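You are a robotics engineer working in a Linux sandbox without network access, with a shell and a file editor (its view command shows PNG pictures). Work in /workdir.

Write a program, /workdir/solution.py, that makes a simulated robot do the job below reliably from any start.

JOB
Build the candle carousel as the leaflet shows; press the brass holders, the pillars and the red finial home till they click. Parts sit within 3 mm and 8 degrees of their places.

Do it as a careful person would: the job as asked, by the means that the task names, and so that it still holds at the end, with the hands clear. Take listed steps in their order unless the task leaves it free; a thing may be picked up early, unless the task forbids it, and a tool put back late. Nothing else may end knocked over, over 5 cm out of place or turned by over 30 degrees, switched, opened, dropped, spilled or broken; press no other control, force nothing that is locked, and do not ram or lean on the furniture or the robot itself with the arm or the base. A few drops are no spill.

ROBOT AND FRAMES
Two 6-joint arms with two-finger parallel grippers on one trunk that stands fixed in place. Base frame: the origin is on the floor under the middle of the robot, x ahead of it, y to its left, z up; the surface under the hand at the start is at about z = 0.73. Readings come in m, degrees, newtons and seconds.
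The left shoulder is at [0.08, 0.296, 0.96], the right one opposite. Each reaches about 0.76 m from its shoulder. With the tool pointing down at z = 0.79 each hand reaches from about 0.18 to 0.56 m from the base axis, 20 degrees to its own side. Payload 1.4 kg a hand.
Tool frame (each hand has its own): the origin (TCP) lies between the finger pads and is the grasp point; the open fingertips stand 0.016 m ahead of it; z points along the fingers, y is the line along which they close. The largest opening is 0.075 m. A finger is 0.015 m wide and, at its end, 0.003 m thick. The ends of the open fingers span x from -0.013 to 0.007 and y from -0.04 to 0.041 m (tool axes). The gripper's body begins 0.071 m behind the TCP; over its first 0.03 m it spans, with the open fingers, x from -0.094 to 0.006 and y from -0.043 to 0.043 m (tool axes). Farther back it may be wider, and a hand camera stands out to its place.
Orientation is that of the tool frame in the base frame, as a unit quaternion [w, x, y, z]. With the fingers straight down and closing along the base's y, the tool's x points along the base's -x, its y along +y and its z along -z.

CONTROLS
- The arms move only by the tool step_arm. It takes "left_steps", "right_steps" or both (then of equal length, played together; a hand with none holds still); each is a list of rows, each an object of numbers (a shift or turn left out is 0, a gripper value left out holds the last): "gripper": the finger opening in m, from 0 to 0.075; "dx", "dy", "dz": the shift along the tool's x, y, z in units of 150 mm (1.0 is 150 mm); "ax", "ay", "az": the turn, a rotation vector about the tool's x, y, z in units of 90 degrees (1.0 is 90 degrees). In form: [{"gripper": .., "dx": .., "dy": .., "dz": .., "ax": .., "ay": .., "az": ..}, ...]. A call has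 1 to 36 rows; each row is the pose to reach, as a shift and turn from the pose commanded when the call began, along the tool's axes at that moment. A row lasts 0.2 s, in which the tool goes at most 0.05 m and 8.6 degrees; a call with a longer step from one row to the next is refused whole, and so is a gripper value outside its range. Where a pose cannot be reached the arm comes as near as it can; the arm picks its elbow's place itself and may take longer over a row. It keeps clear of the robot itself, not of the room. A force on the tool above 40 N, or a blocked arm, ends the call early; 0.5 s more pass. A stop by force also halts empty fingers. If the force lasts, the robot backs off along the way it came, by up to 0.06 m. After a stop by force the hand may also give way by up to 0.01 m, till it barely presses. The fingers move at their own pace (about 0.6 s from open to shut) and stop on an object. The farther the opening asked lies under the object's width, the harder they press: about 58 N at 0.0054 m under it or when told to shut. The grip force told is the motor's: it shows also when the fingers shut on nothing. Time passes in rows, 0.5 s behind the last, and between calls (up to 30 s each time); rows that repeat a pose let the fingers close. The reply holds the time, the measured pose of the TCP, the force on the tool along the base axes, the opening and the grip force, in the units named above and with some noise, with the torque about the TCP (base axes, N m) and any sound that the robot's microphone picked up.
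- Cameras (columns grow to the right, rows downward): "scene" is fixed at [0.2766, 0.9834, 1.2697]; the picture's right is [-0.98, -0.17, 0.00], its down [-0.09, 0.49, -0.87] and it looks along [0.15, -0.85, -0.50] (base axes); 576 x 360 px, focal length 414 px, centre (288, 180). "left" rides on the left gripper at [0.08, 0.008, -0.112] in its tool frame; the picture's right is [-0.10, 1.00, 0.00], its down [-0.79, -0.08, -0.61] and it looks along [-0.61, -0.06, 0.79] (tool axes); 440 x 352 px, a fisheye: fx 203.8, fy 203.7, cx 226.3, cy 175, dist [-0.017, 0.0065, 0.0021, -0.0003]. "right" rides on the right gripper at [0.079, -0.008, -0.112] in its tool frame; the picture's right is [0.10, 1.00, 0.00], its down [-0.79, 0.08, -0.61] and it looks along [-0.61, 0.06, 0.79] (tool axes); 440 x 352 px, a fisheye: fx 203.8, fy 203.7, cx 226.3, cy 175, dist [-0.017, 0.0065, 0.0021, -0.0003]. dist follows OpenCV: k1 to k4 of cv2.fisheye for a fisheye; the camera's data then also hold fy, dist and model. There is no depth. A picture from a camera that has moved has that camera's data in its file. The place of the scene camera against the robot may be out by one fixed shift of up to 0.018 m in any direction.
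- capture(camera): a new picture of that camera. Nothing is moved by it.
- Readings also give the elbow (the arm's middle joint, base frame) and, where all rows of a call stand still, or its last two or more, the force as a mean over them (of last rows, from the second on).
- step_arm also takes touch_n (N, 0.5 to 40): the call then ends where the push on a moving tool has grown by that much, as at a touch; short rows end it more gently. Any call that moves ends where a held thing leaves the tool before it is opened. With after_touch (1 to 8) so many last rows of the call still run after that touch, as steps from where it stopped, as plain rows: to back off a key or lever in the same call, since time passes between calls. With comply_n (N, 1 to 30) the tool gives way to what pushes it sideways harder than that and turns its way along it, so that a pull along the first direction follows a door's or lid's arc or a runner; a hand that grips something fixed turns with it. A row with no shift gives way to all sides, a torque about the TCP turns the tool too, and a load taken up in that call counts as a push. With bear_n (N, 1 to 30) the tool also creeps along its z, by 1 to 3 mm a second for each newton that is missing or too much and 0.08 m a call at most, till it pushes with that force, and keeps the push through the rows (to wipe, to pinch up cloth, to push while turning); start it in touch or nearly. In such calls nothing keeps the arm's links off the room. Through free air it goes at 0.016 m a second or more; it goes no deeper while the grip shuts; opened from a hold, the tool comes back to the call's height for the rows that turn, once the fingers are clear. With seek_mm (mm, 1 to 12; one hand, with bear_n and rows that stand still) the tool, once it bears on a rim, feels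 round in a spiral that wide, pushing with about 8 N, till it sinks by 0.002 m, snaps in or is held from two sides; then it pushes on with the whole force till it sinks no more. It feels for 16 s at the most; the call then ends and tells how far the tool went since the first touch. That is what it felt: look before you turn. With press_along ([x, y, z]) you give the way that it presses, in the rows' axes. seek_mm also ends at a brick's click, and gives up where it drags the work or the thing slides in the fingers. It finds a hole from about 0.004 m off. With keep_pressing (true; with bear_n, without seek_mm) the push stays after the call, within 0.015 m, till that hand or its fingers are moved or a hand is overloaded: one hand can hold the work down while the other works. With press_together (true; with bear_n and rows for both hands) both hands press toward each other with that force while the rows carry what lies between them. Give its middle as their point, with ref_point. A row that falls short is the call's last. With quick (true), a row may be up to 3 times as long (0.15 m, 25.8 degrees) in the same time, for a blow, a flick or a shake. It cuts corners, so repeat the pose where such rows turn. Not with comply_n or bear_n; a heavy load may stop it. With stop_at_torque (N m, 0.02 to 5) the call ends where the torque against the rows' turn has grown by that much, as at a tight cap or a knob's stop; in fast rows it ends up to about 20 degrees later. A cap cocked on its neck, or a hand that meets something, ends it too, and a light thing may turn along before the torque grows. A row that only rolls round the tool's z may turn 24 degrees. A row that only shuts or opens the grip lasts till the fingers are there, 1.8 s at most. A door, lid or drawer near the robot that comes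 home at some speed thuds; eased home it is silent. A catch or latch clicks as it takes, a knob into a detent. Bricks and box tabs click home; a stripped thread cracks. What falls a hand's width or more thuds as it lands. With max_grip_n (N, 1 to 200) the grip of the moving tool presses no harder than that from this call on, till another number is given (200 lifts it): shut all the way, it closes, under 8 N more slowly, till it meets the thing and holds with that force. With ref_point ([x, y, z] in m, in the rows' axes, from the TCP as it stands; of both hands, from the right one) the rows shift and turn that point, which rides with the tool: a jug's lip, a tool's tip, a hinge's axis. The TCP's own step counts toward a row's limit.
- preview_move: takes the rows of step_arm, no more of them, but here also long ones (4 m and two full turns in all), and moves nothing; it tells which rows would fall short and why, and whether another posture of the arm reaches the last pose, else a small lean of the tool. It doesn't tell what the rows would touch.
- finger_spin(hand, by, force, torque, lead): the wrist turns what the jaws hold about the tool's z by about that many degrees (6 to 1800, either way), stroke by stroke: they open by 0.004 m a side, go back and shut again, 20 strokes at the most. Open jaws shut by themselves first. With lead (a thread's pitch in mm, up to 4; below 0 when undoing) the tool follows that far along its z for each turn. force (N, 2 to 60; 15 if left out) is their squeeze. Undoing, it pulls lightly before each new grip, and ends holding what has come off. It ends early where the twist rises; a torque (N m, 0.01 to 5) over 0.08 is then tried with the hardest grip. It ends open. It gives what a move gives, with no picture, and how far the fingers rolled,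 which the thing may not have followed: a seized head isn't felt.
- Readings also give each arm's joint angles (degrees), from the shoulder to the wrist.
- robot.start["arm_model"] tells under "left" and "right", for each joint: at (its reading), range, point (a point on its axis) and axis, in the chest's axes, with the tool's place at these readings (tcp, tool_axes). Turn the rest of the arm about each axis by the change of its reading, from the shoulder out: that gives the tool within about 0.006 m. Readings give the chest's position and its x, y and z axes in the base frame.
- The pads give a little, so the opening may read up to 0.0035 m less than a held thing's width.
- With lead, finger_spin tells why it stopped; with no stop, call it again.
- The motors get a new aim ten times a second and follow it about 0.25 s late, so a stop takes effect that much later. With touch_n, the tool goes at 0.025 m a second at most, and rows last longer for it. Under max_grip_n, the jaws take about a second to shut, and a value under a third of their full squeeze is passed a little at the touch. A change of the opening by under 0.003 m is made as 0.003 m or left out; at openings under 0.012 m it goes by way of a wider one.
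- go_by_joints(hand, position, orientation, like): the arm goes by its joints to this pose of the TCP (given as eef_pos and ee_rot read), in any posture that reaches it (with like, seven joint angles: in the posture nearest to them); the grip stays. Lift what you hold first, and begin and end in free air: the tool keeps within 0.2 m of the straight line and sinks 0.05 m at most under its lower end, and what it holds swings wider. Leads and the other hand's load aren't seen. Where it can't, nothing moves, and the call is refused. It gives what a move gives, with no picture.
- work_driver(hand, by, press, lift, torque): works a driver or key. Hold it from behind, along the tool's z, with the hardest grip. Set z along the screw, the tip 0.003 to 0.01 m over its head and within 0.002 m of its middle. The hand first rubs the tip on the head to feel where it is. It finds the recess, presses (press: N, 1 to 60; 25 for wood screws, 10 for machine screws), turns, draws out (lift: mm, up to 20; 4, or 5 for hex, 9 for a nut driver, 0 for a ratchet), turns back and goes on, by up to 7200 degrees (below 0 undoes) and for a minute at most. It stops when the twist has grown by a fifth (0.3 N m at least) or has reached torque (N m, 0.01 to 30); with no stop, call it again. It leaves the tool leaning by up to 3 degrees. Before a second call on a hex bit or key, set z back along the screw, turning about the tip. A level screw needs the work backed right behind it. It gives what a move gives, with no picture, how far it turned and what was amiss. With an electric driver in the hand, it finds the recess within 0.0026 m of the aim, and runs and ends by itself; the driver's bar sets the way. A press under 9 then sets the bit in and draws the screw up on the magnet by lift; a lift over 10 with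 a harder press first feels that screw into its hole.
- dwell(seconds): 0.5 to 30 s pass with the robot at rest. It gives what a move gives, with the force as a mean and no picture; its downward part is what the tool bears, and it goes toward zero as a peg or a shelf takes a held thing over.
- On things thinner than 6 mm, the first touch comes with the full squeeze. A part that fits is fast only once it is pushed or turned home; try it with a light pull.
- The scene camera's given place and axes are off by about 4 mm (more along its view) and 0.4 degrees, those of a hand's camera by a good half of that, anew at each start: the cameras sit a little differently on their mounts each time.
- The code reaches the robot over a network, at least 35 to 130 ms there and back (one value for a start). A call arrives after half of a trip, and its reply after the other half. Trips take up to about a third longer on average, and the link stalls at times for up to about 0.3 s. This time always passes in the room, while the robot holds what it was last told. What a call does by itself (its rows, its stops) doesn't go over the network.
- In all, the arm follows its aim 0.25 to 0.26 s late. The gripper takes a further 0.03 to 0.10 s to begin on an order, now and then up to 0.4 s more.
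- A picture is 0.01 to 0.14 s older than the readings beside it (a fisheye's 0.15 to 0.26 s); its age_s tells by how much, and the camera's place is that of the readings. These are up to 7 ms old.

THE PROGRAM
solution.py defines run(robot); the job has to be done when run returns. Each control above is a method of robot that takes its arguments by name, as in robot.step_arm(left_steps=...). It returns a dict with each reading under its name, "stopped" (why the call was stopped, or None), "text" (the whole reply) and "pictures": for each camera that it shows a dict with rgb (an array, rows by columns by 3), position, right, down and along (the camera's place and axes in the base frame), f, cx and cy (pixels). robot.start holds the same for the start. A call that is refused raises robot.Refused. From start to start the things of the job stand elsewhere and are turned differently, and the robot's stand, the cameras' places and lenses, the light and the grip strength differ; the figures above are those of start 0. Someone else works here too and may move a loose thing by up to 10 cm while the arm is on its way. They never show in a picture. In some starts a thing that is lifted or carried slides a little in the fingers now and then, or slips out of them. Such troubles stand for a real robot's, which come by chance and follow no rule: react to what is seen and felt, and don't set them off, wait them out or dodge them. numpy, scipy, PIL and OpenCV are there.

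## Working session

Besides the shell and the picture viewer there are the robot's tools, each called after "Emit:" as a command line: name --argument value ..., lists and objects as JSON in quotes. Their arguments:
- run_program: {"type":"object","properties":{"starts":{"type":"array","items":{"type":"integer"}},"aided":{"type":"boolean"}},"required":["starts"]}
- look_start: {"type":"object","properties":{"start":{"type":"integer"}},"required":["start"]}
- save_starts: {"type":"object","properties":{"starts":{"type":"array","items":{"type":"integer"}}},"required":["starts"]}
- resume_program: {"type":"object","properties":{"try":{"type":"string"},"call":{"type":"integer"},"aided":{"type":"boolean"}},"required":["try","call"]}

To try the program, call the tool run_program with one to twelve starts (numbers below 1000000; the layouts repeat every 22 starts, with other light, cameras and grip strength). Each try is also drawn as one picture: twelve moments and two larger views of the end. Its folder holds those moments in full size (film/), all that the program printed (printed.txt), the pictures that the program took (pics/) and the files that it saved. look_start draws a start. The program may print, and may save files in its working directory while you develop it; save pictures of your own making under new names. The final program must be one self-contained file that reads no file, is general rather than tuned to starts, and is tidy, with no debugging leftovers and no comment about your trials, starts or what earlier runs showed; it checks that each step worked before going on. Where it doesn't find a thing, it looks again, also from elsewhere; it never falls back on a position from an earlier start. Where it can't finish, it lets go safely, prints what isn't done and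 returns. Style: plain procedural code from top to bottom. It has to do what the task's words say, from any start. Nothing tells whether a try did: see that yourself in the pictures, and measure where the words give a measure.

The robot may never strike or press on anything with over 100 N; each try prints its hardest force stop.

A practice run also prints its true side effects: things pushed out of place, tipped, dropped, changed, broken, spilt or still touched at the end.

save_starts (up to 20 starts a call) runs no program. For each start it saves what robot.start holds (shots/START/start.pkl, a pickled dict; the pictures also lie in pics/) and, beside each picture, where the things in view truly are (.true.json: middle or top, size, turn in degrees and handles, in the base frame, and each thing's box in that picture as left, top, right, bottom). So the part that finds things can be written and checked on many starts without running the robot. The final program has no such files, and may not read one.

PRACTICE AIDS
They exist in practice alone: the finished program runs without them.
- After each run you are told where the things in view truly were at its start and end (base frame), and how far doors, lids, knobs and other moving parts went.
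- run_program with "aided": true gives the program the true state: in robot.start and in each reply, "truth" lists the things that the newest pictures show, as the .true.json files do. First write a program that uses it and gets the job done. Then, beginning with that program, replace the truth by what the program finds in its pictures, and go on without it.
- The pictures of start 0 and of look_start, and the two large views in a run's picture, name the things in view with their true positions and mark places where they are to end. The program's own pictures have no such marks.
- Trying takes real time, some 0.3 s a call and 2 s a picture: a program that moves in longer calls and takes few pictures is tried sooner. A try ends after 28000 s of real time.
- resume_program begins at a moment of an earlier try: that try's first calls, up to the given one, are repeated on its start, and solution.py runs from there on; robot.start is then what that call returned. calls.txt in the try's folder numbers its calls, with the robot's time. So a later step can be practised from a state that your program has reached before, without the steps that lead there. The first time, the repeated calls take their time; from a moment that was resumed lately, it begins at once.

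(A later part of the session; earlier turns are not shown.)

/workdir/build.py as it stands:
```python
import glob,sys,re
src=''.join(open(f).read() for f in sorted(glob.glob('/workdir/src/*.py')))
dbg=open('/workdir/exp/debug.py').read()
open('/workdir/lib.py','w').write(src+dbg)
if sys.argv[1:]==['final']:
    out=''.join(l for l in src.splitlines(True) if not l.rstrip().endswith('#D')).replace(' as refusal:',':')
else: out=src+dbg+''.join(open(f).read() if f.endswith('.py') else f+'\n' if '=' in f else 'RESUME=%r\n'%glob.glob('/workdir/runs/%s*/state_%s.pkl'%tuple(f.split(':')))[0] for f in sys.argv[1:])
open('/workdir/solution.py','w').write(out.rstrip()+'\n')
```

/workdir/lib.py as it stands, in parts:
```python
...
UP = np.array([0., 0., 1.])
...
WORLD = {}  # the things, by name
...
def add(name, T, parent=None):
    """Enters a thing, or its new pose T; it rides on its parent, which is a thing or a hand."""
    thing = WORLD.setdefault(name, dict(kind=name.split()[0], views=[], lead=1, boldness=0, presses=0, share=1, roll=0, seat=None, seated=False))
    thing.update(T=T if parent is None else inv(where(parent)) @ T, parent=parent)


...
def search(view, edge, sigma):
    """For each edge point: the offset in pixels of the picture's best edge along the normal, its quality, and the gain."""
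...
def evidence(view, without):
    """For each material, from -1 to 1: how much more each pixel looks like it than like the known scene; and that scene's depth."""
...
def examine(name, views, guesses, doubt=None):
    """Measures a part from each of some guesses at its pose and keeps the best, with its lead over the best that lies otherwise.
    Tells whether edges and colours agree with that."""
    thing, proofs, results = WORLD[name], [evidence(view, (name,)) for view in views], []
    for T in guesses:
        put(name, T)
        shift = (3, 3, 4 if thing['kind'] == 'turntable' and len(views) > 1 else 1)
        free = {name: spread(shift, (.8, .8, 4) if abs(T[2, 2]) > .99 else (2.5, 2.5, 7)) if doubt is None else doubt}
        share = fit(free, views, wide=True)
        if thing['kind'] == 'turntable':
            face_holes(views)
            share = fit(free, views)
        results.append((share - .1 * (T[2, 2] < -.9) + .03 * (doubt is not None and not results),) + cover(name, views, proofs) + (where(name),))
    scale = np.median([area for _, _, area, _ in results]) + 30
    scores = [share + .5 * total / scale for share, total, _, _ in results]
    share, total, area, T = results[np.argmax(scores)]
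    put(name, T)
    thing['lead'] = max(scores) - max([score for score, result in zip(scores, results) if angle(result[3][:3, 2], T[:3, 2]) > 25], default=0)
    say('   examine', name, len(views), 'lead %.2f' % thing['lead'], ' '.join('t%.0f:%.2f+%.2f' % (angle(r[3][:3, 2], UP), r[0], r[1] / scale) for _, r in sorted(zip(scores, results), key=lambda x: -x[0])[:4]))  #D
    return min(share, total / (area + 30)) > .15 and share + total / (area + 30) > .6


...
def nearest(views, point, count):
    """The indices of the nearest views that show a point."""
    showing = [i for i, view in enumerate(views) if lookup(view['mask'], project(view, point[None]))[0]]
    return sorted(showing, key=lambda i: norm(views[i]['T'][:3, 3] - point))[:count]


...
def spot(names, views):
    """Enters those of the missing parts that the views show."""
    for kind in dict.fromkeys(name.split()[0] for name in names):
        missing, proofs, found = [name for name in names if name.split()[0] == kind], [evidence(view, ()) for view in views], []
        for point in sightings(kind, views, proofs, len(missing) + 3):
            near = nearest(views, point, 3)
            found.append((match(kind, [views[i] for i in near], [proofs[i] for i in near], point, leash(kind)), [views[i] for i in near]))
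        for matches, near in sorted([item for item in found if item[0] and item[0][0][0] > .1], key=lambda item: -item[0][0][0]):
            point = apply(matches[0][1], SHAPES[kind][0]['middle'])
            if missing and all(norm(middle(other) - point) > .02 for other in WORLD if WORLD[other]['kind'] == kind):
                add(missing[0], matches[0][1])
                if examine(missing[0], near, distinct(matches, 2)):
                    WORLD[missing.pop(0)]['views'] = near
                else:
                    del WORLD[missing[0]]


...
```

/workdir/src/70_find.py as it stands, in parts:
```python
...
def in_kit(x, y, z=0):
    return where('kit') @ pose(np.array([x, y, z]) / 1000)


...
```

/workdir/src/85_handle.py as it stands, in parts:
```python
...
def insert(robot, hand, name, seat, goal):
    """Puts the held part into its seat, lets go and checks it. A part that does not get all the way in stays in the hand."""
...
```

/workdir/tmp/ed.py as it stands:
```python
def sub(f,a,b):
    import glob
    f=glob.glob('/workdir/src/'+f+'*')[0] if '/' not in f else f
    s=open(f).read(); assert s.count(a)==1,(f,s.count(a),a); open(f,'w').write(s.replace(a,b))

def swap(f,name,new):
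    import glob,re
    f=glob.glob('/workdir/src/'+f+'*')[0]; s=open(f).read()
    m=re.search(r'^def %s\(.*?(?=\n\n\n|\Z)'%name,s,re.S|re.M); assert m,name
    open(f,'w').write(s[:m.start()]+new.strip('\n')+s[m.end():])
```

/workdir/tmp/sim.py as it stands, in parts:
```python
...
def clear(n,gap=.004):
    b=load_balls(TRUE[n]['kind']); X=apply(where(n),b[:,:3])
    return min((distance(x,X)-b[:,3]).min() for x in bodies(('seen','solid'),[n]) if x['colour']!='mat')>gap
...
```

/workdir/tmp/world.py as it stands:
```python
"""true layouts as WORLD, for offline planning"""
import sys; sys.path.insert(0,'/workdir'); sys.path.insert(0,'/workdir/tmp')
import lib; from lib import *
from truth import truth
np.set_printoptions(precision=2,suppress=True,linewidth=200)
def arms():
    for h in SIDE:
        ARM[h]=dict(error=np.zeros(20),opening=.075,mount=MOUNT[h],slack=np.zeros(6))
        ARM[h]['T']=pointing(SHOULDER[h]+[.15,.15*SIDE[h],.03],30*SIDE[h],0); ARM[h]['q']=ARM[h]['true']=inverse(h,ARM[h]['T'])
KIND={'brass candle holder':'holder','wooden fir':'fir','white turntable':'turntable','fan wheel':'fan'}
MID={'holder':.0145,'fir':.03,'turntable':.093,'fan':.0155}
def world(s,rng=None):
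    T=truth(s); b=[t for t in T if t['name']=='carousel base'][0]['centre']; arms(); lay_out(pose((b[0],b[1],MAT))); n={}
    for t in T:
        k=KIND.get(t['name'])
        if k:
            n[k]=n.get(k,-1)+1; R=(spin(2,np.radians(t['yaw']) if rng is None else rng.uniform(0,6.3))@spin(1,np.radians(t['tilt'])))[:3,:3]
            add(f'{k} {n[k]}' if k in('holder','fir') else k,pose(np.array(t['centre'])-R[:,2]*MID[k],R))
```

```bash
cd /workdir && python - <<'E'
import glob,re
for f in sorted(glob.glob('runs/029_*/trace.txt')+glob.glob('runs/030_*/trace.txt')):
    L=open(f).read().splitlines()
    for i,l in enumerate(L):
        m=re.search(r'examine (.*?) (\d) lead [\d.-]+ t(\d+):([\d.-]+)\+([\d.-]+)',l)
        if m and float(m.group(4))>.5 and float(m.group(5))<.17 and 'held' not in L[i+1] and 'measure' not in L[i+1]: print(f[5:16],re.sub(' +',' ',l)[:70],'|',re.sub(' +',' ',L[i+1])[:60])
E
```

```text
029_start49  441/63 examine pillar 1 1 lead 0.85 t0:0.77+0.16 |  448/64 at pillar 1 share 0.77 cover 0.27 [-0. 0.1 -0.3 -0.1
029_start52  527/65 examine pillar 0 1 lead 0.70 t0:0.62+0.15 |  533/66 at pillar 0 share 0.59 cover 0.22 [ 0.8 -0.4 -0.1 0.
029_start52 1129/139 examine candle 0 1 lead 0.95 t0:0.87+0.16 | 1135/140 at candle 0 share 0.87 cover 0.08 [ 0.5 -0. 0.2 0.2
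029_start59  38/4 examine fir 2 3 lead 0.44 t1:0.75+-0.14 t88:0.47+-0.45 t100:0.22 |  38/4 examine fir 2 3 lead 1.08 t0:0.75+0.67
029_start59 1451/222 examine fir 1 2 lead 0.63 t101:0.61+0.04 | 1451/222 examine fir 1 2 lead 0.01 t90:0.24+0.14 t100:0.32+-
029_start60  40/4 examine fir 2 3 lead 0.75 t1:0.78+-0.08 t102:0.38+-0.78 t101:0.2 |  40/4 examine fir 2 3 lead 0.80 t0:0.56+0.49
030_start66  41/4 examine fir 2 3 lead 0.64 t0:0.78+-0.07 t89:0.37+-0.53 t101:0.37 |  41/4 examine fir 2 3 lead 0.60 t0:0.69+0.38 t101:0.20+0.16 
030_start66 1136/147 examine fir 2 1 lead 0.22 t29:0.63+0.05 t68:0.39+0.11 t34:0.3 | 1173/147 !! left None ['the left forearm leant on something,
030_start69  278/34 examine holder 0 1 lead 0.63 t35:0.63+0.00 t40:0.62+0.00 t35:0 |  292/34 laid holder 0 [-143. -53. 4.] t42 h19
030_start69 1373/176 examine candle 1 1 lead 0.70 t0:0.68+0.03 | 1378/177 at candle 1 share 0.58 cover -0.14 [-0.3 0.1 -0. -0
030_start71  425/55 examine pillar 1 1 lead 0.85 t0:0.77+0.15 |  425/55 LOST pillar 1 [ 25. -230. 3.] t0 h0
030_start71  433/57 examine pillar 1 2 lead 0.83 t0:0.76+0.14 |  465/61 examine pillar 1 3 lead 0.01 t90:0.03+0.37 t90:0.03+
030_start75  431/54 examine holder 3 1 lead 0.68 t41:0.62+0.11 t43:0.60+0.12 t28:0 |  443/54 laid holder 3 [-160. 109. 3.] t43 h66
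030_start81  387/46 examine holder 3 1 lead 0.78 t42:0.73+0.10 t42:0.69+0.09 t39:0 |  397/46 laid holder 3 [-156. -71. 4.] t42 h69
030_start82  39/4 examine fir 1 3 lead 0.82 t0:0.78+-0.10 t102:0.35+-0.90 t102:0.2 |  39/4 examine fir 1 3 lead 0.46 t0:0.65+0.48 t91:0.33+0.21 t
030_start85  670/78 examine pillar 0 1 lead 0.70 t0:0.63+0.15 |  670/78 LOST pillar 0 [ 25. -165. 3.] t0 h0
030_start87 1512/192 examine crossbar 1 lead 0.55 t1:0.55+0.01 | 1512/192 LOST crossbar [ 171. -228. -13.] t0 h-30
030_start87 1663/208 examine crossbar 1 lead 0.55 t0:0.55+-0.00 | 1663/208 LOST crossbar [ 171. -229. -12.] t0 h-40
```

```bash
cd /workdir && python - <<'E'
import sys; sys.path.insert(0,'tmp')
from ed import *
sub('72','''    return min(share, total / (area + 30)) > .15 and share + total / (area + 30) > .6
''','''    colour = total / (area + 30)
    return min(share, colour) > .15 and share + colour > .6 or share > .6 and colour > .03
''')
swap('70','lay_out','''
# where the parts that come in racks are packed
PACKED = {'crossbar': [(118, -240, 12)], 'candle': [(-145, -170 - 60 * i, 0) for i in range(4)], 'pillar': [(25, -165 - 65 * i, 3) for i in range(2)]}


def lay_out(T):
    """Enters the kit as it is packed."""
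    WORLD.clear()
    add('kit', T)
    add('base', T, 'kit')
    for kind, places in PACKED.items():
        for i, place in enumerate(places):
            add(f'{kind} {i}' if len(places) > 1 else kind, in_kit(*place), 'kit')
''')
sub('72','''        missing, proofs, found = [name for name in names if name.split()[0] == kind], [evidence(view, ()) for view in views], []
''','''        missing, proofs = [name for name in names if name.split()[0] == kind], [evidence(view, ()) for view in views]
        found = [([(.11, in_kit(*place))], [views[i] for i in nearest(views, in_kit(*place)[:3, 3] + .02 * UP, 3)]) for place in PACKED.get(kind, ())]
''')
sub('72',"sorted([item for item in found if item[0] and item[0][0][0] > .1]","sorted([item for item in found if all(item) and item[0][0][0] > .1]")
E
python build.py exp/full.py && cat tmp/r1.py && cat exp/full.py && sed -n 1,60p tmp/sim.py
```

```text
import sys,glob,time; sys.path.insert(0,'/workdir/tmp')
from show import *
NOW['quiet']=True
rng=np.random.default_rng(0)
for r in sys.argv[1:]:
    L=load(r); seen=set(); out=[]
    for i,l in enumerate(L[:-1]):
        for name,t in l['world'].items():
            h=t['parent']
            if h in SIDE and l['tag']==h:
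                two=L[i+1]['tag']==OTHER[h] and L[i+1]['world'].get(name,{}).get('parent')==h and np.allclose(L[i+1]['world'][name]['T'],t['T'])
                key=(t['kind'],two)
                if key in seen: continue
                seen.add(key); res=[]
                for slip in (0,.012):
                    views=[restore(x) for x in L[i:i+1+two]]; T0=where(name); pad=where(h)@pose(PAD); down=unit(pad[:3,1]*pad[2,1]-UP)
                    put(name,pose(-down*slip)@T0); t0=time.time(); s=regard(h,name,views)
                    res.append('%.2f %4.1fmm %4.1f°'%(s,1000*norm(apply(where(name)@inv(T0),middle(name))-middle(name)),angle(T0[:3,2],where(name)[:3,2])))
                print(r[-2:],i,name,1+two,' | '.join(res),'%.1fs'%(time.time()-t0),flush=True)
_run=run
RESUME=None
def run(robot):
    import traceback
    NOW['file']=open('trace.txt','w'); t=time.time(); robot=Counted(robot)
    try:
        if RESUME: load_state(RESUME); NOW['calls']=int(RESUME.split('_')[-1][:-4]); assemble(robot)
        else: _run(robot)
    except Exception: say(traceback.format_exc()); print(traceback.format_exc()[-600:])
    dump(); print('seated',sum(t['seated'] for t in WORLD.values()),'of 17; robot time %.0f'%NOW['t'],'cpu %.0f'%time.process_time(),'wall %.0f'%(time.time()-t))
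"""sim.py START [slip chance] [kinds]: offline stand-in (rendered pictures, crude contact) to exercise the logic of solution.py"""
import sys,os,pickle,importlib.util,time; sys.path.insert(0,'/workdir/tmp')
os.environ['OMP_NUM_THREADS']=os.environ['OPENBLAS_NUM_THREADS']='1'
from world import *; import lib as W
N=int(sys.argv[1]); SLIP=float(sys.argv[2]) if len(sys.argv)>2 else 0; rng=np.random.default_rng(N)
d=f'/workdir/tmp/sim/sim_start{N}'; os.system(f'rm -rf {d}; mkdir -p {d}'); os.chdir(d)
spec=importlib.util.spec_from_file_location('S','/workdir/solution.py'); S=importlib.util.module_from_spec(spec); spec.loader.exec_module(S); S.calibrate=lambda *a:None
S.checkpoint=lambda tag:None; S.flush=lambda i:S.LOG.__setitem__(i,None)
if len(sys.argv)>3:
    b=S.free_seats; S.free_seats=lambda kind: b(kind) if kind in sys.argv[3] else []
world(N%22,rng); TRUE=WORLD
def rest(n,xy,t,h):
    k=TRUE[n]['kind']; R=spin(2,h)@spin(1,rad(t)); m=R[:3,:3]@SHAPES[k][0]['middle']
    z=[z for z,ok in grounds(np.r_[xy,0][None]) if ok[0]] or [TABLE]
    add(n,pose(np.r_[xy-m[:2],z[-1]+resting(k,R[:3,:3])])@R)
def clear(n,gap=.004):
    b=load_balls(TRUE[n]['kind']); X=apply(where(n),b[:,:3])
    return min((distance(x,X)-b[:,3]).min() for x in bodies(('seen','solid'),[n]) if x['colour']!='mat')>gap
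def scatter_part(n,xy,r):
    for i in range(300):
        p=xy+rng.normal(0,r+i*.0005,2); k=apply(inv(where('kit')),np.r_[p,0])
        rest(n,p,rng.choice([t for t in RESTS[TRUE[n]['kind']] if t not in(180,108)][int(TRUE[n]['kind'] in('pillar','candle','turntable')):]),rng.uniform(0,6.3))
        if clear(n) and -.2<k[0]<.1 and abs(k[1])<.38: return
for n in list(TRUE):
    if TRUE[n]['kind'] in('holder','fir','turntable'):
        t=angle(where(n)[:3,2],UP)
        if t>20:
            xy=middle(n)[:2]; t=min(RESTS[TRUE[n]['kind']],key=lambda r:abs(r-t))
            if n=='turntable': xy=apply(where(n),[0,0,.093])[:2]+[0,.063*np.sin(rad(t))]; rest(n,xy,t,-np.pi/2); continue
            rest(n,xy,t,rng.uniform(0,6.3))
for n,xy in(('holder 3',(-120,190)),('finial',(-120,-340))):
    if n not in TRUE: add(n,np.eye(4)); scatter_part(n,in_kit(*xy)[:2,3],.04)
class R:
    class Refused(Exception): pass
    def __init__(s):
        s.start=pickle.load(open(f'/workdir/shots/{N%22}/start.pkl','rb')); s.t=0; s.q={}; s.aim={}; s.open={h:.075 for h in SIDE}; s.held={h:None for h in SIDE}; s.home=set()
        for h in SIDE: s.q[h]=s.aim[h]=read_joints(s.start,h)
        s.off={h:rng.normal(0,.012,6) for h in SIDE}; s.start=dict(s.start,**s.reply()); s.pic=s.start['pictures']
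        y,x=np.mgrid[:230,:440]; s.uv=np.column_stack([x.ravel(),y.ravel()])
    def T(s,h,q=None): return forward(h,(s.q[h] if q is None else q)+s.off[h])
    def reply(s,text='',stopped=None):
        r=dict(time=s.t,text=text,stopped=stopped)
        for h in SIDE:
            q=D(s.q[h]); g=-SIDE[h]; T=forward(h,s.q[h]); ARM[h]['T']=s.T(h)
            r.update({h+'_joint angles':[g*q[0],q[1],0,q[2],q[3],g*q[4]+90,g*q[5]],h+'_eef_pos':T[:3,3],h+'_ee_rot':np.roll(Rotation.from_matrix(T[:3,:3]).as_quat(),1),h+'_opening':s.open[h],h+'_wrist_force':[0,0,0]})
        return r
    def capture(s,camera):
        v=develop(s.pic[camera]); v['T']=s.T(camera)@MOUNT[camera]; eye=v['T'][:3,3]; Dd=rays(v,s.uv); sc=bodies(VISIBLE); best=np.full(len(Dd),np.inf); col=np.tile(MATERIALS['room'][:3],(len(Dd),1))
        for b in sc:
            t=hit(b,eye,Dd); i=np.nonzero(t<best)[0]; best[i]=t[i]; col[i]=MATERIALS[b['colour']][:3]
            Y=apply(inv(b['T']),eye+Dd[i]*t[i,None])
            for x,y,z,r in b['holes']: col[i[(np.hypot(Y[:,0]-x,Y[:,1]-y)<r)&(abs(Y[:,2]-z)<1e-4)],2]-=.9
        g=col[:,2]+np.log(170)-(col[:,0]-col[:,1])/3; im=np.zeros((352,440,3),np.float32)
        im[:230]=(np.exp(np.column_stack([g+col[:,0],g,g-col[:,1]]))-10).reshape(230,440,3)
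        return dict(pictures={camera:dict(s.pic[camera],rgb=np.clip(cv2.GaussianBlur(im,(0,0),.6)+rng.normal(0,1.5,im.shape),0,255).astype(np.uint8))})
    def dwell(s,seconds): s.t+=seconds; return s.reply()
    def preview_move(s,**kw): return s.reply()
    def go_by_joints(s,hand,position,orientation,like): s.aim[hand]=s.q[hand]; return s.reply()
    def seats(s,k): return [x for x in free_seats(k) if x[0]=='base' or TRUE['turntable']['seated']]
    def step_arm(s,quick=False,max_grip_n=None,**kw):
```

```bash
cd /workdir; (time python tmp/sim.py 3 0.05 > tmp/sim3.txt 2>&1) 2>&1 | grep real & cd /workdir/tmp && OMP_NUM_THREADS=1 OPENBLAS_NUM_THREADS=1 timeout 500 python r1.py 030_start74 030_start81 030_start69; wait; cat /workdir/tmp/sim3.txt
```

```text
74 6 holder 3 1 0.64  0.6mm  0.7° | 0.69  0.7mm  6.7° 0.6s
74 7 holder 3 2 0.70  0.3mm  0.5° | 0.70  0.3mm  1.0° 0.9s
74 52 pillar 0 1 0.78  0.4mm  0.4° | 0.78  1.1mm  0.4° 0.7s
74 53 pillar 0 2 0.76  0.3mm  0.1° | 0.76  0.4mm  0.2° 1.3s
74 74 turntable 1 0.71  0.0mm  0.0° | 0.71  0.0mm  0.0° 1.8s
74 75 turntable 2 0.63  0.2mm  0.0° | 0.63  0.2mm  0.0° 3.6s
74 91 fir 2 1 0.68  0.2mm  0.3° | 0.68  0.5mm  0.5° 0.7s
74 92 fir 2 2 0.59  0.4mm  0.1° | 0.60  0.2mm  0.1° 1.3s
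74 130 candle 0 1 0.83  0.1mm  1.3° | 0.83  0.2mm  2.1° 0.5s
74 131 candle 0 2 0.79  1.5mm  0.8° | 0.80  1.4mm  0.9° 0.9s
74 174 crossbar 1 0.73  0.3mm  0.1° | 0.72  0.9mm  0.2° 0.6s
74 175 crossbar 2 0.68  0.5mm  0.1° | 0.69  0.4mm  0.1° 1.4s
74 195 fan 1 0.46  0.2mm  0.1° | 0.46  0.2mm  0.1° 1.6s
74 196 fan 2 0.41  0.1mm  0.1° | 0.41  0.1mm  0.1° 4.0s
74 208 finial 1 0.75  0.2mm  0.2° | 0.75  1.3mm  0.4° 0.4s
74 214 finial 2 0.67  1.1mm  0.9° | 0.67  1.1mm  1.2° 0.8s
81 6 holder 0 1 0.74  0.3mm  0.2° | 0.75  0.9mm  0.6° 0.6s
81 7 holder 0 2 0.74  0.2mm  0.2° | 0.74  0.3mm  0.7° 1.0s
81 62 pillar 1 1 0.78  0.3mm  0.2° | 0.79  2.5mm  0.1° 0.7s
81 63 pillar 1 2 0.74  0.4mm  0.4° | 0.74  0.5mm  0.4° 1.3s
81 84 turntable 1 0.72  0.0mm  0.0° | 0.72  0.0mm  0.0° 1.8s
81 85 turntable 2 0.67  0.2mm  0.2° | 0.67  0.2mm  0.2° 3.8s
81 97 fir 2 1 0.62  0.5mm  0.5° | 0.61  0.6mm  0.5° 0.7s
81 98 fir 2 2 0.57  0.5mm  0.1° | 0.57  0.5mm  0.1° 1.2s
81 134 candle 3 1 0.72  0.1mm  0.0° | 0.73  0.3mm  0.6° 0.6s
81 135 candle 3 2 0.74  0.5mm  0.8° | 0.73  0.5mm  0.5° 0.9s
81 186 crossbar 1 0.63  0.7mm  0.2° | 0.63  1.2mm  0.4° 0.5s
81 187 crossbar 2 0.68  1.2mm  0.1° | 0.68  1.1mm  0.2° 1.4s
81 207 fan 1 0.55  0.0mm  0.0° | 0.55  0.0mm  0.0° 1.5s
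81 208 fan 2 0.52  0.9mm  0.3° | 0.52  0.9mm  0.3° 2.5s
81 220 finial 1 0.83  0.1mm  1.3° | 0.83  1.1mm  2.8° 0.4s
81 226 finial 2 0.67  0.9mm  0.4° | 0.67  1.0mm  0.4° 0.8s
69 6 holder 1 1 0.63  0.0mm  0.2° | 0.61  4.2mm  2.5° 0.6s
69 7 holder 1 2 0.66  0.6mm  0.0° | 0.67  0.7mm  0.2° 1.0s
69 77 pillar 0 1 0.74  0.3mm  0.4° | 0.75  0.3mm  0.5° 0.7s
69 78 pillar 0 2 0.71  0.6mm  0.5° | 0.71  1.2mm  1.1° 1.3s
69 99 turntable 1 0.60  0.0mm  0.0° | 0.60  0.0mm  0.0° 1.7s
69 100 turntable 2 0.64  0.2mm  0.1° | 0.64  0.2mm  0.1° 3.6s
69 140 fir 0 1 0.70  0.8mm  0.5° | 0.73  4.2mm  2.0° 0.6s
69 141 fir 0 2 0.51  0.2mm  0.2° | 0.51  0.2mm  0.1° 1.2s
69 177 candle 1 1 0.78  0.2mm  0.4° | 0.78  0.2mm  0.7° 0.4s
69 178 candle 1 2 0.76  0.4mm  0.1° | 0.76  0.4mm  0.1° 1.0s
69 229 crossbar 1 0.65  0.4mm  0.4° | 0.65  2.0mm  0.5° 0.6s
69 230 crossbar 2 0.61  0.7mm  0.3° | 0.61  0.8mm  0.2° 1.3s
69 278 fan 1 0.51  0.0mm  0.0° | 0.50  0.0mm  0.0° 1.5s
69 279 fan 2 0.45  2.2mm  0.4° | 0.45  2.2mm  0.4° 2.6s
69 291 finial 1 0.84  0.3mm  0.6° | 0.84  0.7mm  0.2° 0.4s
69 297 finial 2 0.59  1.4mm  0.5° | 0.59  1.4mm  0.4° 0.8s
real	5m45.864s
seated 17 of 17; robot time 1400 cpu 339 wall 345
3 truly seated 17
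```

```bash
cd /workdir && cp -r src tmp/src_031; python build.py exp/full.py; du -sh runs; df -h /workdir | tail -1
```

```text
13G	runs
/dev/vda        252G   15G   67G  18% /
```

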